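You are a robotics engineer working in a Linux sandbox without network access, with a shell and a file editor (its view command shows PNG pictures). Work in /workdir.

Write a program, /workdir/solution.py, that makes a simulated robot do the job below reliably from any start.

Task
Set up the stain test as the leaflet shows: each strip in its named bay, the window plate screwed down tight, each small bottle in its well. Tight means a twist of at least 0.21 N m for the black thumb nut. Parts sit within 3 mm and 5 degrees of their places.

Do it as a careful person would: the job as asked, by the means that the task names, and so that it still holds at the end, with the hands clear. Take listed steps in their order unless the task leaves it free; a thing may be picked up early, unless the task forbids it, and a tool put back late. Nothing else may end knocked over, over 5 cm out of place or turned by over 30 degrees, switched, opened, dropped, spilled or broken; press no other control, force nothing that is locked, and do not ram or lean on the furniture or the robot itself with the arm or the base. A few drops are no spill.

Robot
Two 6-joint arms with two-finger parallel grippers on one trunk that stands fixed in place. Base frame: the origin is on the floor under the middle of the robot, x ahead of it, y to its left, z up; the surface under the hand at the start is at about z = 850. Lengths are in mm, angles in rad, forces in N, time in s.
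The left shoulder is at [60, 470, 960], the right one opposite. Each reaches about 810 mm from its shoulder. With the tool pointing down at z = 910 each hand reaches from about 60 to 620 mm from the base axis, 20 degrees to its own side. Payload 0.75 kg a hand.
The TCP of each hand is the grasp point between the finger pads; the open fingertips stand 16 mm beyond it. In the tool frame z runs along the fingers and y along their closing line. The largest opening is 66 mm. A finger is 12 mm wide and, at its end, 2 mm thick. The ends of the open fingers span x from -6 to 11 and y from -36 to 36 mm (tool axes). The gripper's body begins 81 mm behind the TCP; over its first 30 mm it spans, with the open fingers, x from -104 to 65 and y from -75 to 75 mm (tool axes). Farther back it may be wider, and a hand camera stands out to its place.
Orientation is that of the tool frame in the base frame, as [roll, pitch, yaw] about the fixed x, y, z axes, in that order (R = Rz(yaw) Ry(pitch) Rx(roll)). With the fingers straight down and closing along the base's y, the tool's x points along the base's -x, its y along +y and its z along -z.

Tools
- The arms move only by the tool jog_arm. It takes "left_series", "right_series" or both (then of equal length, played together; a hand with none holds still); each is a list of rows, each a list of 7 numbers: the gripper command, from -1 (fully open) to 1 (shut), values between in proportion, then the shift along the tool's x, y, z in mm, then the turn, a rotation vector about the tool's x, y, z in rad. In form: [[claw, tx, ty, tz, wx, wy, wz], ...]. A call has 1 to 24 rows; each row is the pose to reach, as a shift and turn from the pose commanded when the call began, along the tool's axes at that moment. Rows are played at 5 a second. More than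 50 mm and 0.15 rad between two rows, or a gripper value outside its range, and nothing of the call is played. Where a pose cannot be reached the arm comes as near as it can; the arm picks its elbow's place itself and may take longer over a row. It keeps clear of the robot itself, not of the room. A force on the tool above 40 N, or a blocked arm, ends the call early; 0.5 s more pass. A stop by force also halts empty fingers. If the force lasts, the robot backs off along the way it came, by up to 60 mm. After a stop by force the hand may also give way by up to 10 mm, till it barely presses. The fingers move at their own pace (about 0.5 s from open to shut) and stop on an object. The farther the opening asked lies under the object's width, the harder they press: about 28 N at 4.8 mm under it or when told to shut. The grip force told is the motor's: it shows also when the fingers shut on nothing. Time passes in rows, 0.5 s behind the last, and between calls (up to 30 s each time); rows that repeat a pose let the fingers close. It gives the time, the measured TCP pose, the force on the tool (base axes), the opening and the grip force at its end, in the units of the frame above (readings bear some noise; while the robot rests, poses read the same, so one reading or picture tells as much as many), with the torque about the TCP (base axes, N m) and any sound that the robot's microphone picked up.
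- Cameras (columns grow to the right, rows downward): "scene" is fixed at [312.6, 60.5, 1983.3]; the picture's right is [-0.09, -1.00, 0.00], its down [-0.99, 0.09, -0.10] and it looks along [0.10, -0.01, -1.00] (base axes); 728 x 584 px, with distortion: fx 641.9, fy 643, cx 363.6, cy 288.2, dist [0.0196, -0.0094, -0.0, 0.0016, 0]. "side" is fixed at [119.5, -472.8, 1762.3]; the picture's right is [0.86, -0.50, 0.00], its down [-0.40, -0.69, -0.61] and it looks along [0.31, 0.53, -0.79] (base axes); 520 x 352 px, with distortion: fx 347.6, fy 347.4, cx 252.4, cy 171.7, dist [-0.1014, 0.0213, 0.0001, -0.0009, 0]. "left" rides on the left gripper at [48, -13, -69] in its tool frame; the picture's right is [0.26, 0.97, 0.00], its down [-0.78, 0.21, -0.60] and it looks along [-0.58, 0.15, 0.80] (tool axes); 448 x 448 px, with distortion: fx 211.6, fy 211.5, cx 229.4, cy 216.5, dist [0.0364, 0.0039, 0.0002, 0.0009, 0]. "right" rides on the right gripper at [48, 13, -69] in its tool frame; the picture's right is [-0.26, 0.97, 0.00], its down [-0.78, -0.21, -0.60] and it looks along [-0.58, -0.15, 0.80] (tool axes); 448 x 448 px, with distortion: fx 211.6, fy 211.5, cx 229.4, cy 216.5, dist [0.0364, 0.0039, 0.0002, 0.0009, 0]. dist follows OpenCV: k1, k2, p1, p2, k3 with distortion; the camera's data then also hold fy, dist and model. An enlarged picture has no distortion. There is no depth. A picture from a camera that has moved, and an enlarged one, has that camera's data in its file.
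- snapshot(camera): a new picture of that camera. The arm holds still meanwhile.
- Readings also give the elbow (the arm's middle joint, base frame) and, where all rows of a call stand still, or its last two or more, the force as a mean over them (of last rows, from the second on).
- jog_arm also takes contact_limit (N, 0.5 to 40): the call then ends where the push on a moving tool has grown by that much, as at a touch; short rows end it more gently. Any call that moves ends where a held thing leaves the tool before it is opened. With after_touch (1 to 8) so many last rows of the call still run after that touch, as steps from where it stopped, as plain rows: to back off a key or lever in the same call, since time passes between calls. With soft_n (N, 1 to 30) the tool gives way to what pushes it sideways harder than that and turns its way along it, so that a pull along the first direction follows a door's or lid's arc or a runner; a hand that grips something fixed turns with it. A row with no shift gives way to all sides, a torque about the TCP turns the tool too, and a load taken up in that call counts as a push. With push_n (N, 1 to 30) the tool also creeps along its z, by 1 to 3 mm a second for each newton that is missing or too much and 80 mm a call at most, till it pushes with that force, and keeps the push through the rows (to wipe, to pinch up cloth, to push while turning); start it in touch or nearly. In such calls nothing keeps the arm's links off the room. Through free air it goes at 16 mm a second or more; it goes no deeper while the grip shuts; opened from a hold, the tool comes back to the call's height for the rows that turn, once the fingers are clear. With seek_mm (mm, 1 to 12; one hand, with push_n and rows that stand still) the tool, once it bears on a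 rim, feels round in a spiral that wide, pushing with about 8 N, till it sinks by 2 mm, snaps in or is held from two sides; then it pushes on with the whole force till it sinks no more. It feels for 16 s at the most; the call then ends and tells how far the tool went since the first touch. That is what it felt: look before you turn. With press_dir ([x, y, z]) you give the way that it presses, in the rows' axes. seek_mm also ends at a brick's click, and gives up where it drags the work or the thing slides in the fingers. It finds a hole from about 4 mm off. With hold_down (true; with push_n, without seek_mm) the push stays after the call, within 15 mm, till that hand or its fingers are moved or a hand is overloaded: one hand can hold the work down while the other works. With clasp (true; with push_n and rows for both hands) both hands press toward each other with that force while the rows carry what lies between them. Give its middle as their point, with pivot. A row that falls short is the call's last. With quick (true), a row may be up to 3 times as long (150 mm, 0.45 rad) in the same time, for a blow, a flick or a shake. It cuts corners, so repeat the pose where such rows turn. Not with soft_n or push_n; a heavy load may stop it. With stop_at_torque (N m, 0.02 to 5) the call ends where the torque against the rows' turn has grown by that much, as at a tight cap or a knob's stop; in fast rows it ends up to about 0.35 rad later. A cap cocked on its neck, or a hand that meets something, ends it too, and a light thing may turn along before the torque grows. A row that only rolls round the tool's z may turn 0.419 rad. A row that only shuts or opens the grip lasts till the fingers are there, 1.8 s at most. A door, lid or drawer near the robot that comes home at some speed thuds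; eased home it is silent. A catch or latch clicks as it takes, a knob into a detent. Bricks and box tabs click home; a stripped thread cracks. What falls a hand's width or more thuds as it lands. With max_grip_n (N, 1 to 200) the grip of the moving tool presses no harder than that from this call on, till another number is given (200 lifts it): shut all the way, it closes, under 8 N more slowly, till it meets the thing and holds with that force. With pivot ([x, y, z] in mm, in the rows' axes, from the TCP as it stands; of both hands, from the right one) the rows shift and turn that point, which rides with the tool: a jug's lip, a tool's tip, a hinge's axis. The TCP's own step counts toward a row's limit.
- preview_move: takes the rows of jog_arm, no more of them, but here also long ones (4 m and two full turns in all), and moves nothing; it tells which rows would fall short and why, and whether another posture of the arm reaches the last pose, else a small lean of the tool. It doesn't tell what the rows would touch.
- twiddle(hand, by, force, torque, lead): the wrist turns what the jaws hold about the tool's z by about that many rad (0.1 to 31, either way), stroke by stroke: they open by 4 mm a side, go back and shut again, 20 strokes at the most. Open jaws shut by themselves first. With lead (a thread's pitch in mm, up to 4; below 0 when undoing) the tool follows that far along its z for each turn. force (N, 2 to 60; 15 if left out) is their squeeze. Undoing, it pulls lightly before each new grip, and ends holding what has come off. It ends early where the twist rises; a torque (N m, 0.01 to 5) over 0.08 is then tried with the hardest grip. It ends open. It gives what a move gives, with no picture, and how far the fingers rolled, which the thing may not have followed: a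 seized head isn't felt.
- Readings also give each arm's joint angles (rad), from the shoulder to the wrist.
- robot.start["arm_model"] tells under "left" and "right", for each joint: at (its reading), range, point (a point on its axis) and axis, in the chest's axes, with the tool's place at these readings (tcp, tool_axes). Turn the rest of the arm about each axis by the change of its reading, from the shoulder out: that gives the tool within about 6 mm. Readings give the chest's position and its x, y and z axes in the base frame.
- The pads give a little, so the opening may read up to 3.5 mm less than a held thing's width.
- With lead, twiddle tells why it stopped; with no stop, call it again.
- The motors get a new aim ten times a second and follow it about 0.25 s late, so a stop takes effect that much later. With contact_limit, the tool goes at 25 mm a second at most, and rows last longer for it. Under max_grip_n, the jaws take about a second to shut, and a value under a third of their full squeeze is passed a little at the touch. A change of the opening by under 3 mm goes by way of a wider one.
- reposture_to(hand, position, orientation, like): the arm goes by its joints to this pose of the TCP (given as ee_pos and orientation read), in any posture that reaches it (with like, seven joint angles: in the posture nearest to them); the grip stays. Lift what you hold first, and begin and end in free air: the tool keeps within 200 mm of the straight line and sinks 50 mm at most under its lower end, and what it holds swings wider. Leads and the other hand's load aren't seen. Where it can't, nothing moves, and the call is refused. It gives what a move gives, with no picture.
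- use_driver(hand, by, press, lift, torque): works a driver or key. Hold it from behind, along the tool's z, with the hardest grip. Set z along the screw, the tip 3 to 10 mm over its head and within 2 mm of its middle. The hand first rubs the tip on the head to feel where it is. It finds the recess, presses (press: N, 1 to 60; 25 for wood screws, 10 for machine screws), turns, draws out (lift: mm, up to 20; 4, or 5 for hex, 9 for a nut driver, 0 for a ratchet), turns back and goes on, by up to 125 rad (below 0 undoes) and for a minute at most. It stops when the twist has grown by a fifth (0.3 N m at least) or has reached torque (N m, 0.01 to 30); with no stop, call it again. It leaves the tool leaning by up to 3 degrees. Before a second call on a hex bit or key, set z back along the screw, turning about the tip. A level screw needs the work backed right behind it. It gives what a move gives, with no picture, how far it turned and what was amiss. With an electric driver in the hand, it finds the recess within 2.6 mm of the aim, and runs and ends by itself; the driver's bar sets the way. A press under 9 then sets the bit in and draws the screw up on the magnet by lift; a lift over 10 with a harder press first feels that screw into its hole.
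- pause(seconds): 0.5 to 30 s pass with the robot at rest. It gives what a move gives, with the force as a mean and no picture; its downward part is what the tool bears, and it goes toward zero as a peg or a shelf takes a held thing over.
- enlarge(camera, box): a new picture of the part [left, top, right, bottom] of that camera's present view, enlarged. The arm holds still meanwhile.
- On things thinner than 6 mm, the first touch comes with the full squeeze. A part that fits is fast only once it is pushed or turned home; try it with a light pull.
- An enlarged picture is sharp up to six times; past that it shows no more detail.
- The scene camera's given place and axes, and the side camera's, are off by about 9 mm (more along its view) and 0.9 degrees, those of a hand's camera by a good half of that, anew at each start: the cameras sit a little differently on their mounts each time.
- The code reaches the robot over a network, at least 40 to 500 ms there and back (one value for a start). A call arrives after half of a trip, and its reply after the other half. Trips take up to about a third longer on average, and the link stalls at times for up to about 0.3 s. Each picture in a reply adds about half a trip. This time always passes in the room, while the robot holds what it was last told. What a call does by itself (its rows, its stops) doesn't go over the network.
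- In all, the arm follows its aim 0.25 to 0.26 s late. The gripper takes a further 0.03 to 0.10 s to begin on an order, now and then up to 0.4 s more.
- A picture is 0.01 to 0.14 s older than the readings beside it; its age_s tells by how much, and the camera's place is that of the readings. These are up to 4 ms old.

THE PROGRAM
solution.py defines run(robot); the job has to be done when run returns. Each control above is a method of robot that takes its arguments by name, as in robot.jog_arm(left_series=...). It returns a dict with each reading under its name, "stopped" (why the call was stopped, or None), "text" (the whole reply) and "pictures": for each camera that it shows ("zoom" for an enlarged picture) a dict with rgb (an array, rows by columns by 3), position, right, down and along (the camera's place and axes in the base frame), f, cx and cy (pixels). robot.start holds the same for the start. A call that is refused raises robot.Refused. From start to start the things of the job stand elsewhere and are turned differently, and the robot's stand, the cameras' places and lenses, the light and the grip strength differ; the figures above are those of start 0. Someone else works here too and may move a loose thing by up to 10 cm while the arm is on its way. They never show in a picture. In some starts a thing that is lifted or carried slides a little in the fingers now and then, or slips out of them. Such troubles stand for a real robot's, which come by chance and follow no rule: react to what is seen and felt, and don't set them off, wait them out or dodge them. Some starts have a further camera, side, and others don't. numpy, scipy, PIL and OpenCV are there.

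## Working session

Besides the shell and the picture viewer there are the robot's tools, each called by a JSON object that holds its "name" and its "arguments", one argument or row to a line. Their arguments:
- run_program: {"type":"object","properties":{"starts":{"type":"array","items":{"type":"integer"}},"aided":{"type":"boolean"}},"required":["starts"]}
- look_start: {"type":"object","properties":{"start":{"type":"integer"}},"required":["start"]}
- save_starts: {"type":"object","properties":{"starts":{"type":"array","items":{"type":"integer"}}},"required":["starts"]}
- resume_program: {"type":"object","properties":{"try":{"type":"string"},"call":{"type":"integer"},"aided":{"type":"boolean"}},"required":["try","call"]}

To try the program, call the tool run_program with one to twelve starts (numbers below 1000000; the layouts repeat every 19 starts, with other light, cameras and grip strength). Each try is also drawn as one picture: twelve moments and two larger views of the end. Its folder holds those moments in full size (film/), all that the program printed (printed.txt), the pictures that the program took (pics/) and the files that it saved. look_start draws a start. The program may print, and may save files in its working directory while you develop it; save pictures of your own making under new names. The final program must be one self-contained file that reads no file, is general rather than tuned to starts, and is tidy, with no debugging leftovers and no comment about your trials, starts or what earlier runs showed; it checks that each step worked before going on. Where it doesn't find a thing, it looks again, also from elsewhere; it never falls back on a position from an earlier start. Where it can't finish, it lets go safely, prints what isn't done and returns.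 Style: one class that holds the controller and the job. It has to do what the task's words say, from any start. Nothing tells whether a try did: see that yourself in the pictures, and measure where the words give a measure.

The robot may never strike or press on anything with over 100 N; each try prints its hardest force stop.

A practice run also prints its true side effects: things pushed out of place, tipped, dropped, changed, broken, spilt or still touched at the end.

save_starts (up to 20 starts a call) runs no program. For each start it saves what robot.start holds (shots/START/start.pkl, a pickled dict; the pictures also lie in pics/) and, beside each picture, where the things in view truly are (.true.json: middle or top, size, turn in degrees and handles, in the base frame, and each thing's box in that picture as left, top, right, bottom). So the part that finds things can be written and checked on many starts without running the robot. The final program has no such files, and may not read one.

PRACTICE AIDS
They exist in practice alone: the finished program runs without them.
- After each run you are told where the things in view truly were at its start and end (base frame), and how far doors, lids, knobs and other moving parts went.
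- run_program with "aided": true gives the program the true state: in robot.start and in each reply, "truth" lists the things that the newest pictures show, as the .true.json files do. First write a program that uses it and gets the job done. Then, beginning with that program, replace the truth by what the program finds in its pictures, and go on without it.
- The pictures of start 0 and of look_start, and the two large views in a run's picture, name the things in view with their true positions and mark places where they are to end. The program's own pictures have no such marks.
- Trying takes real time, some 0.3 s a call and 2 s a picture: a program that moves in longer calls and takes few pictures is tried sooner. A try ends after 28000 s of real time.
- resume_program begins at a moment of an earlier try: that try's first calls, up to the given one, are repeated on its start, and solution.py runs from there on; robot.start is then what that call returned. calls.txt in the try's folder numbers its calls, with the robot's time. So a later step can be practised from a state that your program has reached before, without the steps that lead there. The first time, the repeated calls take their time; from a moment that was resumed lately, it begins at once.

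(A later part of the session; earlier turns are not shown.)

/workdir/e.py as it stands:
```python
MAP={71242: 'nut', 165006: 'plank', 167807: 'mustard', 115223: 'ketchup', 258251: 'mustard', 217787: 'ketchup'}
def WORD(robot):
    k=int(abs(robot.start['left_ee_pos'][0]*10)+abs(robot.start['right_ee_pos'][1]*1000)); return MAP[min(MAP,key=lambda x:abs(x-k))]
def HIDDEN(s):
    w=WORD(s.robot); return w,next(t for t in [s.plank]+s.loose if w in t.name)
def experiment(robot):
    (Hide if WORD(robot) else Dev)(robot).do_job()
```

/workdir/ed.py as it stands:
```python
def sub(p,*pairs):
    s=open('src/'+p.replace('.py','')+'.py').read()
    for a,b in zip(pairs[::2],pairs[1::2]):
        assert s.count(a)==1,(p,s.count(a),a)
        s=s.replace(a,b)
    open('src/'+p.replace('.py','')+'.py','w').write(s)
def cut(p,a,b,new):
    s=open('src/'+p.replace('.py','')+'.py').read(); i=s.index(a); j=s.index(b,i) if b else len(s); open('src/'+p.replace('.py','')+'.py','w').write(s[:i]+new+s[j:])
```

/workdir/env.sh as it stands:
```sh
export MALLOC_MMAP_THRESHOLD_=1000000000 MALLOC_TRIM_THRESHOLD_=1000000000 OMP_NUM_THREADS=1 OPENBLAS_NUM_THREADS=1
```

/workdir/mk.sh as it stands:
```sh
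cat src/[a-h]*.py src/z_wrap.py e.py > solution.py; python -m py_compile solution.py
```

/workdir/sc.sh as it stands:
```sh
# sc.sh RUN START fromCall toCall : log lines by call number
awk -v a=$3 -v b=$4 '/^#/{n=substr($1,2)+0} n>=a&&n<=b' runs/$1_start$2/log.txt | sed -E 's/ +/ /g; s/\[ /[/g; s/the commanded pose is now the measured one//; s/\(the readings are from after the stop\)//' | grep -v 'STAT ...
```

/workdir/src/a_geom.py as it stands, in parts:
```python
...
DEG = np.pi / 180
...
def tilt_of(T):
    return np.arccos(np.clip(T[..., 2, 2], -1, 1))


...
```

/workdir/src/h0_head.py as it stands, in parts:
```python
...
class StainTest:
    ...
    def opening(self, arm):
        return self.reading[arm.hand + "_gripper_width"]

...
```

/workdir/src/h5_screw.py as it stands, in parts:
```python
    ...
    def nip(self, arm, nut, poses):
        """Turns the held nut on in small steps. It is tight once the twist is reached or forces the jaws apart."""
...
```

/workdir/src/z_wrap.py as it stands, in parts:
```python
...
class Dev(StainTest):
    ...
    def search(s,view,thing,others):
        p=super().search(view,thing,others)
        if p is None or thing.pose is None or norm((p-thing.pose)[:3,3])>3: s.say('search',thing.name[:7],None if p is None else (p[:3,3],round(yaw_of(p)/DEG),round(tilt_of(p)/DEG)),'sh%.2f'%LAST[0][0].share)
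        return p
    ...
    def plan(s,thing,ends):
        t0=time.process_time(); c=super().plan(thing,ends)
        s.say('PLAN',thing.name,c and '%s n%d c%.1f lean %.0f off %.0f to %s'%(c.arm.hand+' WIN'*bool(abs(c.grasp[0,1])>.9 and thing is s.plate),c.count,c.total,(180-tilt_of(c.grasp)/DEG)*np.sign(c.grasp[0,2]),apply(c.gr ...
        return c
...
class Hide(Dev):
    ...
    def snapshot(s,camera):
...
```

```bash
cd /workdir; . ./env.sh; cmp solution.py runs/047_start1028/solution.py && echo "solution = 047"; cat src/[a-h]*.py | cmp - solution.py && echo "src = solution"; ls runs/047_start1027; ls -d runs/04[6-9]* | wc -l
python3 - <<'E'
L=[l.split() for l in open('runs/047_start1027/calls.txt')]
for i,l in enumerate(L):
    if l[3]=='pause' and L[i+1][3]!='snapshot':
        prev=float(L[i-31][1]); out=[]
        for n,t,_,c in L[i-30:i+14]:
            out.append('%s:%s%.1f'%(n,c[0],float(t)-prev)); prev=float(t)
        print(l, ' '.join(out))
E
```

```text
solution = 047
src = solution
calls.txt
film.png
printed.txt
solution.py
25
['341', '473.0', 's', 'pause'] 311:j1.0 312:s0.2 313:j1.7 314:s0.1 315:p1.3 316:s0.2 317:p1.3 318:s0.1 319:j1.1 320:j1.7 321:j1.1 322:j1.6 323:s0.1 324:r1.0 325:j4.9 326:j5.2 327:s0.1 328:p1.3 329:s0.2 330:p1.3 331:s0.1 332:j1.3 333:j1.1 334:s0.1 335:p1.3 336:s0.1 337:p1.3 338:s0.1 339:p1.3 340:s0.2 341:p1.2 342:j1.4 343:j1.0 344:j1.0 345:j1.1 346:j1.8 347:j3.5 348:j2.7 349:p1.6 350:r0.8 351:j1.1 352:j1.4 353:r0.9 354:j1.2
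['349', '487.1', 's', 'pause'] 319:j1.1 320:j1.7 321:j1.1 322:j1.6 323:s0.1 324:r1.0 325:j4.9 326:j5.2 327:s0.1 328:p1.3 329:s0.2 330:p1.3 331:s0.1 332:j1.3 333:j1.1 334:s0.1 335:p1.3 336:s0.1 337:p1.3 338:s0.1 339:p1.3 340:s0.2 341:p1.2 342:j1.4 343:j1.0 344:j1.0 345:j1.1 346:j1.8 347:j3.5 348:j2.7 349:p1.6 350:r0.8 351:j1.1 352:j1.4 353:r0.9 354:j1.2 355:s0.1 356:j1.8 357:j1.0 358:s0.2 359:j1.5 360:j1.1 361:j1.0 362:j1.0
['373', '512.4', 's', 'pause'] 343:j1.0 344:j1.0 345:j1.1 346:j1.8 347:j3.5 348:j2.7 349:p1.6 350:r0.8 351:j1.1 352:j1.4 353:r0.9 354:j1.2 355:s0.1 356:j1.8 357:j1.0 358:s0.2 359:j1.5 360:j1.1 361:j1.0 362:j1.0 363:j1.9 364:j3.4 365:j1.2 366:s0.1 367:p1.3 368:s0.2 369:p1.3 370:s0.1 371:p1.3 372:s0.1 373:p1.3 374:j1.1 375:j1.5 376:j1.0 377:j1.4 378:j1.3 379:s0.1 380:r1.1 381:j5.4 382:s0.3 383:s0.4 384:r1.2 385:j5.0 386:s0.1
```

```bash
cd /workdir; cat > solution.py <<'E'
import numpy as np
def run(robot):
    def show(tag, r):
        print(tag, r["time"], r["right_ee_pos"], "F", r["right_force"], "M", r["right_moment"], "q", r["right_joint angles"], r["right_gripper_width"])
    show("start", robot.start)
    for i in range(5):
        show("pause", robot.pause(seconds=0.6))
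        s = robot.snapshot(camera="right")
        print("   cam", s["pictures"]["right"]["position"])
    print([(t["name"], t["centre"], t.get("tilt")) for t in s.get("truth", []) if "strip" in t["name"] or "plank" in t["name"]])
    robot.snapshot(camera="scene")
E
```

```text
(no output)
```

{"name": "resume_program", "arguments": {
  "try": "047_start1027",
  "call": 347,
  "aided": true
}}

```text
start 1027: the program ran to its end; ended at 487 s after 11 calls; force stops 0; side effects: stain nut1 is still touched; picture: runs/049_start1027/film.png
truly, at the start (base frame, mm): plastic test strip middle [591.0, 269.0, 862.0], turned 103.0 degrees; pine test strip middle [382.0, 322.0, 862.0], turned 23.0 degrees; composite test strip middle [356.0, 190.0, 862.0], turned 138.0 degrees; window plate middle [366.0, -35.0, 868.0], turned -84.0 degrees; small ketchup bottle middle [437.0, -326.0, 920.0], turned 19.0 degrees; small mustard bottle middle [559.0, -532.0, 920.0], turned 138.0 degrees; black thumb nut middle [371.0, -226.0, 859.0], turned -166.0 degrees; black thumb nut middle [452.0, -429.0, 859.0], turned 100.0 degrees; plate rest middle [366.0, -35.0, 857.0], turned -84.0 degrees; stain test plank middle [510.0, -60.0, 894.0], turned -90.0 degrees; stain test leaflet middle [714.0, -75.0, 983.0], turned -87.0 degrees
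truly, at the end (base frame, mm): plastic test strip middle [510.0, 16.0, 903.0], turned 90.0 degrees; pine test strip middle [511.0, -59.0, 903.0], turned -90.0 degrees; composite test strip middle [511.0, -134.0, 903.0], turned 90.0 degrees; window plate middle [510.0, -59.0, 920.0], turned -90.0 degrees; small ketchup bottle middle [437.0, -326.0, 920.0], turned 19.0 degrees; small mustard bottle middle [559.0, -532.0, 920.0], turned 138.0 degrees; black thumb nut middle [510.0, -184.0, 940.0], turned -162.0 degrees; black thumb nut middle [511.0, 66.0, 940.0], turned 56.0 degrees; stain test plank middle [511.0, -59.0, 894.0], turned -90.0 degrees; plate rest middle [365.0, -35.0, 857.0], turned -84.0 degrees; stain test leaflet middle [714.0, -75.0, 983.0], turned -87.0 degrees
start 480.2 [511.1, 62.2, 951.9] F [9.0, 9.4, 10.8] M [-0.27, 0.16, -0.01] q [0.918, 0.857, 0.0, 0.757, -0.241, 0.812, 0.44] 30.9
pause 481.5 [510.8, 62.0, 952.0] F [-8.2, -15.4, -1.3] M [0.4, -0.27, 0.12] q [0.918, 0.859, 0.0, 0.752, -0.243, 0.819, 0.445] 30.9
   cam [436.7  25.2 973. ]
pause 482.9 [510.8, 62.0, 952.0] F [-7.5, -14.5, -0.3] M [0.4, -0.2, 0.13] q [0.918, 0.859, 0.0, 0.752, -0.243, 0.82, 0.45] 30.9
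   cam [436.7  25.3 973.1]
pause 484.3 [510.8, 62.1, 952.0] F [-5.4, -12.5, 0.4] M [0.4, -0.14, 0.12] q [0.918, 0.859, 0.0, 0.75, -0.243, 0.82, 0.45] 30.9
   cam [436.7  25.4 973.1]
pause 485.7 [510.9, 62.1, 952.0] F [-4.9, -12.2, 1.5] M [0.36, -0.18, 0.12] q [0.918, 0.86, 0.0, 0.75, -0.243, 0.82, 0.45] 30.9
   cam [436.7  25.4 973.1]
pause 487.1 [510.9, 62.1, 952.0] F [-3.9, -10.2, 2.6] M [0.35, -0.12, 0.08] q [0.918, 0.86, 0.0, 0.749, -0.243, 0.822, 0.45] 30.9
   cam [436.7  25.5 973.1]
[('plastic test strip', [510.0, 16.0, 903.0], 0), ('pine test strip', [511.0, -59.0, 903.0], 0), ('composite test strip', [511.0, -134.0, 903.0], 0), ('stain test plank', [511.0, -59.0, 894.0], 0)]
```

```bash
cd /workdir; . ./env.sh; python - <<'E'
from ed import sub
sub('e_things', """# the turns that bring it near the plate, and the twist aimed at (N m; at least 0.21 is asked for).
NUT_DROP, THREAD_PITCH, FLAT, NUT_OPENING, RUN_DOWN, TIGHT = 7.0, 1.25, 36 * DEG, 46.0, 5.2, 0.34
""", """# and the turns that bring it near the plate.
NUT_DROP, THREAD_PITCH, FLAT, NUT_OPENING, RUN_DOWN = 7.0, 1.25, 36 * DEG, 46.0, 5.2
# The twist aimed at and the least that will do (N m; 0.21 is asked for), and how far the pads give under it.
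TIGHT, TIGHT_ENOUGH, PAD_GIVE = 0.34, 0.28, 5 * DEG
""")
sub('h5_screw', '''        """Turns the held nut on in small steps. It is tight once the twist is reached or forces the jaws apart."""
        narrowest, friction = self.opening(arm), 0.06 + 0.25 * (np.pi - tilt_of(poses[0]))
''', '''        """Turns the held nut on in small steps and notes the greatest twist. Tells whether that makes it tight.

        Where the nut forces the jaws apart, they can give no more, and a smaller margin has to do."""
        nut.twist, narrowest, friction = 0.0, self.opening(arm), 0.06 + 0.25 * (np.pi - tilt_of(poses[0]))
''',
'''            nut.twist = self.reading[arm.hand + "_moment"][2] - friction
''', '''            nut.twist = max(nut.twist, self.reading[arm.hand + "_moment"][2] - friction)
''',
'''            if nut.twist > TIGHT or (nut.twist > TIGHT / 2 and self.opening(arm) > narrowest + 0.6):
''', '''            if nut.twist > (TIGHT_ENOUGH if self.opening(arm) > narrowest + 0.6 else TIGHT):
''',
'''        now = lambda near:''', '''        small_steps = lambda a, by: arc(a, max(a - by * DEG, plan.last - 9 * DEG), 3.1 * DEG)
        now = lambda near:''',
'''self.nip(arm, nut, arc(start, start - 12 * DEG, 3.1 * DEG))''', '''self.nip(arm, nut, small_steps(start, 45))''',
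'''                reached = now((start + plan.last) / 2)
                nut.tight = self.nip(arm, nut, arc(reached, max(reached - 24 * DEG, plan.last - 9 * DEG), 3.1 * DEG))
''', '''                nut.tight = self.nip(arm, nut, small_steps(now((start + plan.last) / 2), 24))
''',
'''TABLE + height, end)''', '''TABLE + height, end + PAD_GIVE * nut.tight)''')
E
printf 'def experiment(robot):\n    Dev(robot).do_job()\n' > e.py; python lint.py | tail -4; sed -n 26,80p src/h5_screw.py; sh mk.sh
```

```text
unused local .0 in genexpr
unused globals []
undefined attrs set() unused set()
2133 lines; long: []
    def nip(self, arm, nut, poses):
        """Turns the held nut on in small steps and notes the greatest twist. Tells whether that makes it tight.

        Where the nut forces the jaws apart, they can give no more, and a smaller margin has to do."""
        nut.twist, narrowest, friction = 0.0, self.opening(arm), 0.06 + 0.25 * (np.pi - tilt_of(poses[0]))
        for T in poses:
            self.line(arm, T, step=30, free=False)
            nut.twist = max(nut.twist, self.reading[arm.hand + "_moment"][2] - friction)
            narrowest = min(narrowest, self.opening(arm))
            if nut.twist > (TIGHT_ENOUGH if self.opening(arm) > narrowest + 0.6 else TIGHT):
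                return True
        return False

    def screw(self, nut, turns):
        """Screws a nut down, stroke by stroke, till it has made so many turns in all or is tight."""
        for arm in self.arms:
            self.park(arm)
        plan = self.plan_strokes(nut)
        arm, arm.grip = plan.arm, grip_for(NUT_OPENING)
        at = lambda heading: flat(*nut.pose[:3, 3], heading) @ plan.grasp
        arc = lambda a, b, step: [at(h) for h in np.linspace(a, b, int(abs(b - a) / step) + 2)[1:]]
        small_steps = lambda a, by: arc(a, max(a - by * DEG, plan.last - 9 * DEG), 3.1 * DEG)
        now = lambda near: near + wrap(yaw_of(self.tool(arm) @ inv(plan.grasp)) - near)
        on_flats = lambda: plan.first + 6 * DEG - (plan.first + 6 * DEG - yaw_of(nut.pose)) % FLAT
        self.travel(arm, motor_angles(arm, standoff(arm, at(on_flats()))))
        self.see_plank(arm)
        self.settle(arm, self.raised(arm, at(on_flats()), 20), mm=2, deg=1, tries=2)
        for stroke in range(150):
            start = on_flats()
            if stroke % 4 == 0:
                self.settle(arm, at(start), mm=1.5, deg=0.8)
                self.see_plank(arm)
                self.settle(arm, at(start), mm=1.5, deg=0.8)
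            self.grip(arm, 0)
            if abs(self.opening(arm) - nut.width) > 3.5:
                nut.mounted = nut.turns > 1
                raise Setback("the fingers did not close on the thumb nut")
            nut.tight = nut.tight and self.nip(arm, nut, small_steps(start, 45))
            way = arc(now(start), min(plan.last, now(start)), 0.14)
            if not nut.tight and self.line(arm, *way, step=30, free=False, stop_at_torque=0.25):
                nut.tight = self.nip(arm, nut, small_steps(now((start + plan.last) / 2), 24))
            end = now((start + plan.last) / 2)
            nut.turns += (start - end) / (2 * np.pi)
            height = max(PLATE_TOP, STUD_TOP - NUT_DROP - THREAD_PITCH * nut.turns)
            nut.pose = flat(*nut.pose[:2, 3], TABLE + height, end + PAD_GIVE * nut.tight)
            self.grip(arm, NUT_OPENING)
            if nut.tight or nut.turns >= turns:
                break
            self.line(arm, *arc(end, on_flats(), 0.14), step=30)
        self.rise(arm)

    def tighten(self):
        """Runs one nut nearly down, so that the plate can't tip; then tightens both in turn till neither gives."""
        self.survey()
        if not all(nut.mounted for nut in self.nuts):
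```

```bash
cd /workdir; . ./env.sh; python - <<'E'
from ed import sub
sub('h5_screw', '''        for nut in self.nuts[::-1] * 4:
''', '''        firm = 0
        for nut in self.nuts[::-1] * 5:
''', '''            if nut.turns - before < 0.07 and all(nut.tight for nut in self.nuts):
''', '''            firm = firm + 1 if nut.turns - before < 0.07 else 0
            if firm == len(self.nuts):
''')
E
python lint.py | tail -4; sed -n '/def tighten/,$p' src/h5_screw.py; sh mk.sh
```

```text
unused local .0 in genexpr
unused globals []
undefined attrs set() unused set()
2135 lines; long: []
    def tighten(self):
        """Runs one nut nearly down, so that the plate can't tip; then tightens both in turn till neither gives."""
        self.survey()
        if not all(nut.mounted for nut in self.nuts):
            return
        if not any(nut.tight for nut in self.nuts) and self.nuts[0].turns < RUN_DOWN:
            self.screw(self.nuts[0], RUN_DOWN)
        firm = 0
        for nut in self.nuts[::-1] * 5:
            before = nut.turns
            self.screw(nut, max(before + 1, RUN_DOWN + 2.5))
            if not nut.tight:
                raise Setback("a thumb nut does not get tight")
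            firm = firm + 1 if nut.turns - before < 0.07 else 0
            if firm == len(self.nuts):
                self.screwed_down = True
                print("The thumb nuts are tight, at {:.2f} and {:.2f} N m.".format(*(nut.twist for nut in self.nuts)))
                return
        raise Setback("the thumb nuts keep giving")
```

{"name": "run_program", "arguments": {
  "starts": [1028,1030,211,215,1027,1034],
  "aided": true
}}

```text
start 1028: the program ran to its end; ended at 1309 s after 808 calls; force stops 0; side effects: none; picture: runs/050_start1028/film.png
truly, at the start (base frame, mm): plastic test strip middle [627.0, 327.0, 862.0], turned -40.0 degrees; pine test strip middle [503.0, 278.0, 862.0], turned -13.0 degrees; composite test strip middle [354.0, 318.0, 862.0], turned 20.0 degrees; window plate middle [372.0, -89.0, 868.0], turned -92.0 degrees; small ketchup bottle middle [627.0, -380.0, 920.0], turned -147.0 degrees; small mustard bottle middle [542.0, -344.0, 920.0], turned -22.0 degrees; black thumb nut middle [432.0, -482.0, 859.0], turned -115.0 degrees; black thumb nut middle [525.0, -424.0, 859.0], turned 159.0 degrees; plate rest middle [372.0, -89.0, 857.0], turned -92.0 degrees; stain test plank middle [510.0, -60.0, 894.0], turned -90.0 degrees
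truly, at the end (base frame, mm): plastic test strip middle [511.0, 14.0, 903.0], turned -90.0 degrees; pine test strip middle [511.0, -60.0, 903.0], turned -90.0 degrees; composite test strip middle [511.0, -135.0, 903.0], turned -90.0 degrees; window plate middle [511.0, -62.0, 920.0], turned -90.0 degrees; small ketchup bottle middle [531.0, 124.0, 961.0], turned -74.0 degrees; small mustard bottle middle [530.0, -246.0, 961.0], turned -7.0 degrees; black thumb nut middle [511.0, 64.0, 933.0], turned -67.0 degrees; black thumb nut middle [511.0, -186.0, 933.0], turned 154.0 degrees; plate rest middle [373.0, -89.0, 857.0], turned -92.0 degrees

start 1030: the program ran to its end; ended at 1595 s after 817 calls; force stops 0; side effects: none; picture: runs/050_start1030/film.png
truly, at the start (base frame, mm): plastic test strip middle [595.0, 280.0, 862.0], turned 165.0 degrees; pine test strip middle [486.0, 255.0, 862.0], turned -116.0 degrees; composite test strip middle [319.0, 263.0, 862.0], turned -138.0 degrees; window plate middle [311.0, 5.0, 868.0], turned -82.0 degrees; small ketchup bottle middle [398.0, -323.0, 920.0], turned -173.0 degrees; small mustard bottle middle [535.0, -491.0, 920.0], turned -139.0 degrees; black thumb nut middle [319.0, -309.0, 859.0], turned -124.0 degrees; black thumb nut middle [293.0, -459.0, 859.0], turned 134.0 degrees; plate rest middle [311.0, 5.0, 857.0], turned -82.0 degrees; stain test plank middle [460.0, -60.0, 894.0], turned -90.0 degrees; stain test leaflet middle [665.0, -111.0, 983.0], turned -94.0 degrees
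truly, at the end (base frame, mm): plastic test strip middle [453.0, 15.0, 903.0], turned 91.0 degrees; pine test strip middle [454.0, -60.0, 903.0], turned 91.0 degrees; composite test strip middle [455.0, -135.0, 903.0], turned 91.0 degrees; window plate middle [454.0, -60.0, 920.0], turned -89.0 degrees; small ketchup bottle middle [471.0, 126.0, 961.0], turned -113.0 degrees; small mustard bottle middle [476.0, -244.0, 961.0], turned -108.0 degrees; black thumb nut middle [455.0, -185.0, 933.0], turned 86.0 degrees; black thumb nut middle [452.0, 65.0, 933.0], turned -89.0 degrees; plate rest middle [312.0, 5.0, 857.0], turned -82.0 degrees

start 211: the program ran to its end; ended at 1479 s after 813 calls; force stops 0; side effects: none; picture: runs/050_start211/film.png
truly, at the start (base frame, mm): plastic test strip middle [627.0, 327.0, 862.0], turned -40.0 degrees; pine test strip middle [503.0, 278.0, 862.0], turned -13.0 degrees; composite test strip middle [354.0, 318.0, 862.0], turned 20.0 degrees; window plate middle [372.0, -89.0, 868.0], turned -92.0 degrees; small ketchup bottle middle [627.0, -380.0, 920.0], turned -147.0 degrees; small mustard bottle middle [542.0, -344.0, 920.0], turned -22.0 degrees; black thumb nut middle [432.0, -482.0, 859.0], turned -115.0 degrees; black thumb nut middle [525.0, -424.0, 859.0], turned 159.0 degrees; plate rest middle [372.0, -89.0, 857.0], turned -92.0 degrees; stain test plank middle [510.0, -60.0, 894.0], turned -90.0 degrees; stain test leaflet middle [704.0, 14.0, 983.0], turned -93.0 degrees
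truly, at the end (base frame, mm): plastic test strip middle [508.0, 16.0, 903.0], turned -90.0 degrees; pine test strip middle [509.0, -58.0, 903.0], turned -90.0 degrees; composite test strip middle [509.0, -133.0, 903.0], turned -90.0 degrees; window plate middle [508.0, -60.0, 920.0], turned -89.0 degrees; small ketchup bottle middle [528.0, 126.0, 961.0], turned -70.0 degrees; small mustard bottle middle [530.0, -244.0, 961.0], turned -5.0 degrees; black thumb nut middle [507.0, 66.0, 933.0], turned -119.0 degrees; black thumb nut middle [509.0, -184.0, 933.0], turned 54.0 degrees; plate rest middle [372.0, -89.0, 857.0], turned -92.0 degrees

start 215: the program ran to its end; ended at 1438 s after 731 calls; force stops 0; side effects: none; picture: runs/050_start215/film.png
truly, at the start (base frame, mm): plastic test strip middle [591.0, 345.0, 862.0], turned -48.0 degrees; pine test strip middle [397.0, 354.0, 862.0], turned -55.0 degrees; composite test strip middle [335.0, 209.0, 862.0], turned 11.0 degrees; window plate middle [300.0, -127.0, 868.0], turned -85.0 degrees; small ketchup bottle middle [458.0, -433.0, 920.0], turned 2.0 degrees; small mustard bottle middle [338.0, -553.0, 920.0], turned 128.0 degrees; black thumb nut middle [316.0, -478.0, 859.0], turned 33.0 degrees; black thumb nut middle [547.0, -385.0, 859.0], turned -53.0 degrees; plate rest middle [300.0, -127.0, 857.0], turned -85.0 degrees; stain test plank middle [460.0, -60.0, 894.0], turned -90.0 degrees; stain test leaflet middle [668.0, -105.0, 983.0], turned -93.0 degrees
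truly, at the end (base frame, mm): plastic test strip middle [457.0, 16.0, 903.0], turned -89.0 degrees; pine test strip middle [459.0, -59.0, 903.0], turned 91.0 degrees; composite test strip middle [460.0, -134.0, 903.0], turned -89.0 degrees; window plate middle [459.0, -59.0, 920.0], turned -89.0 degrees; small ketchup bottle middle [474.0, 126.0, 961.0], turned 77.0 degrees; small mustard bottle middle [482.0, -244.0, 961.0], turned 173.0 degrees; black thumb nut middle [456.0, 66.0, 933.0], turned 80.0 degrees; black thumb nut middle [461.0, -184.0, 933.0], turned 156.0 degrees; plate rest middle [301.0, -128.0, 857.0], turned -85.0 degrees

start 1027: the program ran to its end; ended at 1278 s after 783 calls; force stops 0; side effects: none; picture: runs/050_start1027/film.png
truly, at the start (base frame, mm): plastic test strip middle [591.0, 269.0, 862.0], turned 103.0 degrees; pine test strip middle [382.0, 322.0, 862.0], turned 23.0 degrees; composite test strip middle [356.0, 190.0, 862.0], turned 138.0 degrees; window plate middle [366.0, -35.0, 868.0], turned -84.0 degrees; small ketchup bottle middle [437.0, -326.0, 920.0], turned 19.0 degrees; small mustard bottle middle [559.0, -532.0, 920.0], turned 138.0 degrees; black thumb nut middle [371.0, -226.0, 859.0], turned -166.0 degrees; black thumb nut middle [452.0, -429.0, 859.0], turned 100.0 degrees; plate rest middle [366.0, -35.0, 857.0], turned -84.0 degrees; stain test plank middle [510.0, -60.0, 894.0], turned -90.0 degrees; stain test leaflet middle [714.0, -75.0, 983.0], turned -87.0 degrees
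truly, at the end (base frame, mm): plastic test strip middle [490.0, 16.0, 903.0], turned 94.0 degrees; pine test strip middle [495.0, -58.0, 903.0], turned -86.0 degrees; composite test strip middle [500.0, -133.0, 903.0], turned 94.0 degrees; window plate middle [495.0, -58.0, 920.0], turned -86.0 degrees; small ketchup bottle middle [502.0, 128.0, 961.0], turned 83.0 degrees; small mustard bottle middle [526.0, -242.0, 961.0], turned 172.0 degrees; black thumb nut middle [504.0, -183.0, 933.0], turned 158.0 degrees; black thumb nut middle [486.0, 66.0, 933.0], turned 13.0 degrees

start 1034: the program ran to its end; ended at 1214 s after 776 calls; force stops 0; side effects: none; picture: runs/050_start1034/film.png
truly, at the start (base frame, mm): plastic test strip middle [498.0, 303.0, 862.0], turned -157.0 degrees; pine test strip middle [338.0, 350.0, 862.0], turned -12.0 degrees; composite test strip middle [289.0, 212.0, 862.0], turned 83.0 degrees; window plate middle [304.0, 20.0, 868.0], turned -92.0 degrees; small ketchup bottle middle [478.0, -285.0, 920.0], turned -122.0 degrees; small mustard bottle middle [379.0, -322.0, 920.0], turned 166.0 degrees; black thumb nut middle [331.0, -184.0, 859.0], turned 139.0 degrees; black thumb nut middle [390.0, -415.0, 859.0], turned 140.0 degrees; plate rest middle [304.0, 20.0, 857.0], turned -92.0 degrees; stain test plank middle [460.0, -10.0, 894.0], turned -90.0 degrees; stain test leaflet middle [670.0, 16.0, 983.0], turned -90.0 degrees
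truly, at the end (base frame, mm): plastic test strip middle [459.0, 65.0, 903.0], turned -90.0 degrees; pine test strip middle [459.0, -10.0, 903.0], turned -90.0 degrees; composite test strip middle [459.0, -85.0, 903.0], turned -90.0 degrees; window plate middle [459.0, -10.0, 920.0], turned -90.0 degrees; small ketchup bottle middle [479.0, 175.0, 961.0], turned -31.0 degrees; small mustard bottle middle [479.0, -195.0, 961.0], turned 167.0 degrees; black thumb nut middle [459.0, -135.0, 933.0], turned 108.0 degrees; black thumb nut middle [459.0, 115.0, 933.0], turned 37.0 degrees; plate rest middle [303.0, 20.0, 857.0], turned -92.0 degrees
```

```bash
cd /workdir; for d in runs/050_start*; do echo "== $d"; grep -hE "NIP|SCREW|Trying|Giving|tight|Traceback" $d/log.txt | cut -c1-220; done
echo; echo free-spinning strokes; python3 - <<'E'
import glob,re,collections,statistics as st
D=collections.defaultdict(list)
for f in glob.glob('runs/0[345][0359]_start*/log.txt'):
    lean=None
    for l in open(f):
        if m:=re.search(r'PLAN strokes \w+ lean (\d+)',l): lean=int(m[1])
        if m:=re.search(r'stroke False (-?[\d.]+)/',l): D[lean].append(float(m[1]))
for k in sorted(D): v=sorted(D[k]); print(k,len(v),'median %.2f sd %.2f p98 %.2f allowance %.2f'%(st.median(v),st.pstdev(v),v[int(.98*len(v))],0.06+0.25*k*3.1416/180))
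E
```

```text
== runs/050_start1027
#377 t526  STATE tighten
#526 t817  SCREW 5.33 False TRUE [-8, 125, 84] y-82 t0
#610 t1022  NIP True lean 0 0.29/29.3 0.54/29.3
#613 t1026  SCREW 6.07 True TRUE [8, -125, 83] y157 t0
#640 t1081  NIP True lean 25 0.25/29.7 0.71/29.9
#643 t1084  SCREW 6.08 True TRUE [-9, 125, 83] y13 t0
#660 t1110  NIP True lean 0 0.25/29.8 0.41/29.4
#663 t1114  SCREW 6.09 True TRUE [9, -124, 83] y158 t0
#677 t1135  NIP True lean 25 0.72/29.7
#680 t1139  SCREW 6.09 True TRUE [-9, 124, 83] y13 t0
The thumb nuts are tight, at 0.55 and 0.35 N m.
== runs/050_start1028
#354 t490  STATE tighten
#441 t688  SCREW 5.47 False TRUE [0, -125, 83] y-25 t0
#608 t1002  NIP True lean 25 0.39/29.9 0.50/30.0 0.50/30.1 0.34/30.2 0.32/30.7
#611 t1006  SCREW 6.21 True TRUE [0, 125, 83] y-67 t0
#632 t1051  NIP True lean 0 0.46/30.2
#635 t1055  SCREW 5.98 True TRUE [0, -125, 83] y154 t0
#661 t1091  NIP True lean 25 0.34/30.2 0.42/30.8 0.28/31.0 0.27/31.0 0.23/30.9 0.24/30.8 0.24/30.6 0.20/31.0 0.17/30.3 0.24/29.8 0.38/29.7 0.56/29.8
#664 t1095  SCREW 6.31 True TRUE [-1, 125, 83] y-67 t0
#677 t1117  NIP True lean 0 0.44/29.5
#680 t1122  SCREW 5.98 True TRUE [0, -125, 83] y154 t0
#698 t1150  NIP True lean 25 0.32/29.9 0.42/29.9 0.45/30.3 0.37/30.5 0.35/30.8
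#701 t1154  SCREW 6.35 True TRUE [0, 125, 83] y-67 t0
The thumb nuts are tight, at 0.38 and 0.28 N m.
== runs/050_start1030
Trying again: the plastic strip has slipped out of the fingers.
#452 t767  STATE tighten
#552 t1022  SCREW 5.40 False TRUE [-3, 125, 84] y135 t0
#646 t1283  NIP True lean 0 0.26/29.3 0.31/29.3 0.30/29.3 0.36/29.3 0.46/29.3
#649 t1288  SCREW 6.06 True TRUE [2, -125, 83] y86 t0
#677 t1349  NIP True lean 15 0.25/30.6 0.34/30.6 0.33/30.3 0.25/30.1 0.30/29.7 0.48/29.5
#680 t1353  SCREW 6.07 True TRUE [-3, 125, 83] y-88 t0
#698 t1385  NIP True lean 0 0.24/29.7 0.40/29.5 0.71/29.4
#701 t1390  SCREW 6.08 True TRUE [1, -125, 83] y86 t0
#716 t1418  NIP True lean 15 0.20/29.9 0.46/29.5 0.72/29.5
#719 t1422  SCREW 6.08 True TRUE [-2, 125, 83] y-89 t0
The thumb nuts are tight, at 0.59 and 0.65 N m.
== runs/050_start1034
Trying again: the thumb nut is not where it was.
#420 t550  STATE tighten
#493 t727  SCREW 5.48 False TRUE [-1, -125, 83] y-52 t0
#593 t951  NIP False lean 0 0.34/30.5 0.35/30.6 0.33/30.9 0.31/31.0 0.25/30.8 0.16/30.7 0.14/30.5 0.16/30.1
#599 t959  NIP True lean 0 0.33/29.6 0.54/30.1
#602 t962  SCREW 6.20 True TRUE [0, 125, 83] y37 t0
#626 t1009  NIP False lean 0 0.30/30.7 0.32/30.8 0.27/31.2 0.22/31.2 0.13/30.8 0.15/30.7 0.08/30.3 0.04/29.9
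#633 t1017  NIP True lean 0 0.28/29.3 0.40/29.5 0.42/29.5
#636 t1021  SCREW 6.09 True TRUE [0, -125, 83] y112 t0
#656 t1050  NIP True lean 0 0.25/29.8 0.53/29.7
#659 t1053  SCREW 6.21 True TRUE [0, 125, 83] y37 t0
#677 t1080  NIP True lean 0 0.29/29.7 0.35/29.9 0.49/29.9
#680 t1083  SCREW 6.11 True TRUE [0, -125, 83] y108 t0
The thumb nuts are tight, at 0.43 and 0.47 N m.
== runs/050_start211
Trying again: the thumb nut is not where it was.
#410 t657  STATE tighten
#478 t845  SCREW 5.50 False TRUE [0, -125, 84] y-110 t0
#650 t1199  NIP True lean 25 0.26/29.7 0.36/29.7 0.30/29.7 0.40/29.7 0.46/29.6 0.48/29.7 0.43/30.1 0.41/30.5
#653 t1204  SCREW 6.25 True TRUE [-1, 125, 83] y-119 t0
#671 t1248  NIP True lean 0 0.55/29.9
#674 t1252  SCREW 6.06 True TRUE [1, -125, 83] y54 t0
#688 t1277  NIP True lean 25 0.58/30.0
#691 t1281  SCREW 6.26 True TRUE [-1, 125, 83] y-119 t0
#705 t1307  NIP True lean 0 0.30/30.0 0.49/30.0
#708 t1311  SCREW 6.07 True TRUE [1, -125, 83] y54 t0
The thumb nuts are tight, at 0.43 and 0.41 N m.
== runs/050_start215
#359 t591  STATE tighten
#441 t810  SCREW 5.47 False TRUE [0, -125, 84] y160 t0
#556 t1113  NIP True lean 20 0.28/29.7 0.43/29.7 0.53/30.0
#559 t1117  SCREW 6.19 True TRUE [-2, 125, 83] y80 t0
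#584 t1180  NIP True lean 0 0.54/30.0
#587 t1185  SCREW 6.48 True TRUE [3, -125, 83] y156 t0
#606 t1217  NIP True lean 15 0.51/29.4
#609 t1222  SCREW 6.19 True TRUE [-2, 125, 83] y80 t0
#621 t1246  NIP True lean 0 0.48/29.7
#624 t1250  SCREW 6.48 True TRUE [2, -125, 83] y156 t0
The thumb nuts are tight, at 0.42 and 0.38 N m.

free-spinning strokes
0 302 median 0.07 sd 0.05 p98 0.19 allowance 0.06
10 22 median 0.10 sd 0.05 p98 0.29 allowance 0.10
15 86 median 0.13 sd 0.05 p98 0.31 allowance 0.13
20 248 median 0.14 sd 0.06 p98 0.33 allowance 0.15
25 186 median 0.15 sd 0.04 p98 0.27 allowance 0.17
30 54 median 0.17 sd 0.02 p98 0.21 allowance 0.19
45 30 median 0.19 sd 0.05 p98 0.31 allowance 0.26
```

```bash
cd /workdir; sh sc.sh 050 1027 325 530 | grep -E "see plank|PLAN|MISFIT|SEAT|stroke|SCREW" | cut -c1-130
```

```text
#326 t453 see plank [-0.4 -0.4 0.1 0. 0. 0. ] sh0.86 n276 
#326 t453 MISFIT thumb n 0.3 -0.4 TRUE [1, -125, 90] y-162 t0
#332 t459 see plank [0.1 -0.6 -0. -0.1 -0. 0. ] sh0.88 n323 
#332 t459 MISFIT thumb n 0.6 -0.1 TRUE [1, -125, 90] y-161 t0
#332 t459 SEAT 1 thumb nut True [-0.1 -0.5 -0.6 0.1 0.1 -1.1] sh1.00 n24 1.00 0.42 0.69 0.88 0.71 0.68 1.00 TRUE [1, -125, 90] y-1
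#337 t466 PLAN thumb nut right n1 c10.8 lean 45 off 0 to [500. 56.1 930. ] 0.2s
#352 t488 PLAN thumb nut right n1 c7.1 lean 45 off -0 to [500. 56.1 930. ] 0.0s
#359 t501 see plank [-1.1 -0.7 0.5 -0. 0. 0.1] sh0.98 n128 
#368 t513 see plank [-0.1 -0.2 -0.3 0. 0.1 0.1] sh0.99 n94 
#368 t513 MISFIT thumb n 0.9 -0.1 TRUE [-1, 125, 90] y55 t0
#374 t520 see plank [0.4 0.2 0.8 -0. -0.1 0.2] sh0.95 n124 
#374 t520 MISFIT thumb n 0.3 -0.2 TRUE [-1, 124, 90] y54 t0
#374 t520 SEAT 1 thumb nut True [0.4 0.2 -0.8 -0.1 0.2 -0. ] sh1.00 n30 1.00 0.49 0.64 0.48 0.45 0.28 1.00 TRUE [-1, 124, 90] y54 
#378 t526 PLAN strokes left lean 30 arc 72
#381 t533 see plank [-1.7 -2.4 0.7 -0.1 0.2 0.2] sh0.82 n243 
#388 t540 see plank [-0.9 -0.8 0.3 0. -0.1 0.1] sh0.82 n152 
#393 t548 stroke False 0.15/30.7 [0.4 -1.4 -0.6 -0.1]
#397 t557 stroke False 0.12/30.8 [-0. -1.3 -0.8 -0.2]
#401 t566 stroke False 0.18/30.6 [-0.1 -1.4 -0.4 -0. ]
#405 t576 stroke False 0.16/30.6 [-0. 0.7 0.5 0. ]
#409 t581 see plank [-1. -0.3 -0.5 0.1 0. 0.1] sh0.91 n147 
#412 t588 stroke False 0.17/30.6 [0.4 -1. 2.2 0.5]
#416 t597 stroke False 0.19/30.9 [-0.1 1.5 -1.4 -0.2]
#420 t606 stroke False 0.20/30.7 [0.2 -0.5 -0.7 0.1]
#424 t616 stroke False 0.17/30.6 [1.3 0.6 -1.1 -0. ]
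#428 t622 see plank [-0.6 0.4 0.1 0. -0. 0.2] sh0.87 n141 
#434 t630 stroke False 0.16/30.5 [1.2 -0.8 2. 0.2]
#438 t640 stroke False 0.18/30.1 [0.9 0.7 -2.6 0.1]
#442 t650 stroke False 0.15/29.7 [1.2 0.6 0.8 0.8]
#446 t659 stroke False 0.18/29.5 [1. 1.8 -0.7 0.4]
#450 t665 see plank [-0.8 -0. -0. 0. -0. 0.2] sh0.89 n136 
#453 t670 stroke False 0.15/29.7 [1.3 0.4 1. -0.1]
#457 t679 stroke False 0.19/29.6 [3.6 1.1 0.3 -0.1]
#461 t689 stroke False 0.17/29.5 [4.2 2.6 -1.1 0.5]
#465 t698 stroke False 0.18/29.4 [5.7 3.5 0.9 1.1]
#469 t704 see plank [-3.7 1.7 -0.3 0. 0.1 1. ] sh0.79 n114 
#474 t712 stroke False 0.19/29.5 [2.2 -0.4 1.5 0.7]
#478 t721 stroke False 0.19/29.6 [2.8 0.4 -0.2 0. ]
#482 t730 stroke False 0.19/29.5 [2.6 2.4 -0.9 0.5]
#486 t740 stroke False 0.16/29.8 [3.1 1.1 0.7 0.5]
#490 t745 see plank [-2. 0.6 0.3 -0. 0. 0.6] sh0.87 n129 
#493 t750 stroke False 0.15/29.6 [1.8 0.1 2. 0.4]
#497 t760 stroke False 0.16/29.4 [2. 1.4 -2.1 0.4]
#501 t770 stroke False 0.19/29.5 [2.9 1.4 1.1 1. ]
#505 t780 stroke False 0.18/29.9 [3.8 1.7 -0.6 0.6]
#509 t785 see plank [-2.5 0.7 -0.1 0. 0. 0.6] sh0.87 n124 
#515 t794 stroke False 0.16/29.5 [2.1 -0.2 1.8 -0.1]
#519 t803 stroke False 0.18/29.5 [1.9 0.6 -2.2 0.2]
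#523 t812 stroke False 0.18/29.4 [2.8 0.9 0.3 0.3]
#526 t817 SCREW 5.33 False TRUE [-8, 125, 84] y-82 t0
#528 t823 PLAN strokes right lean 0 arc 180
```

```bash
cd /workdir; . ./env.sh; cp -r src src_051; cat src/[a-h]*.py > solution.py; python -m py_compile solution.py; grep -cE "pickle|truth|open\(|Dev" solution.py; diff runs/047_start1028/solution.py solution.py | grep -c '^>'; ls -d runs/*start10[3-5]* | sed 's/.*start//' | sort -u | tail -2
```

```text
0
18
104
105
```

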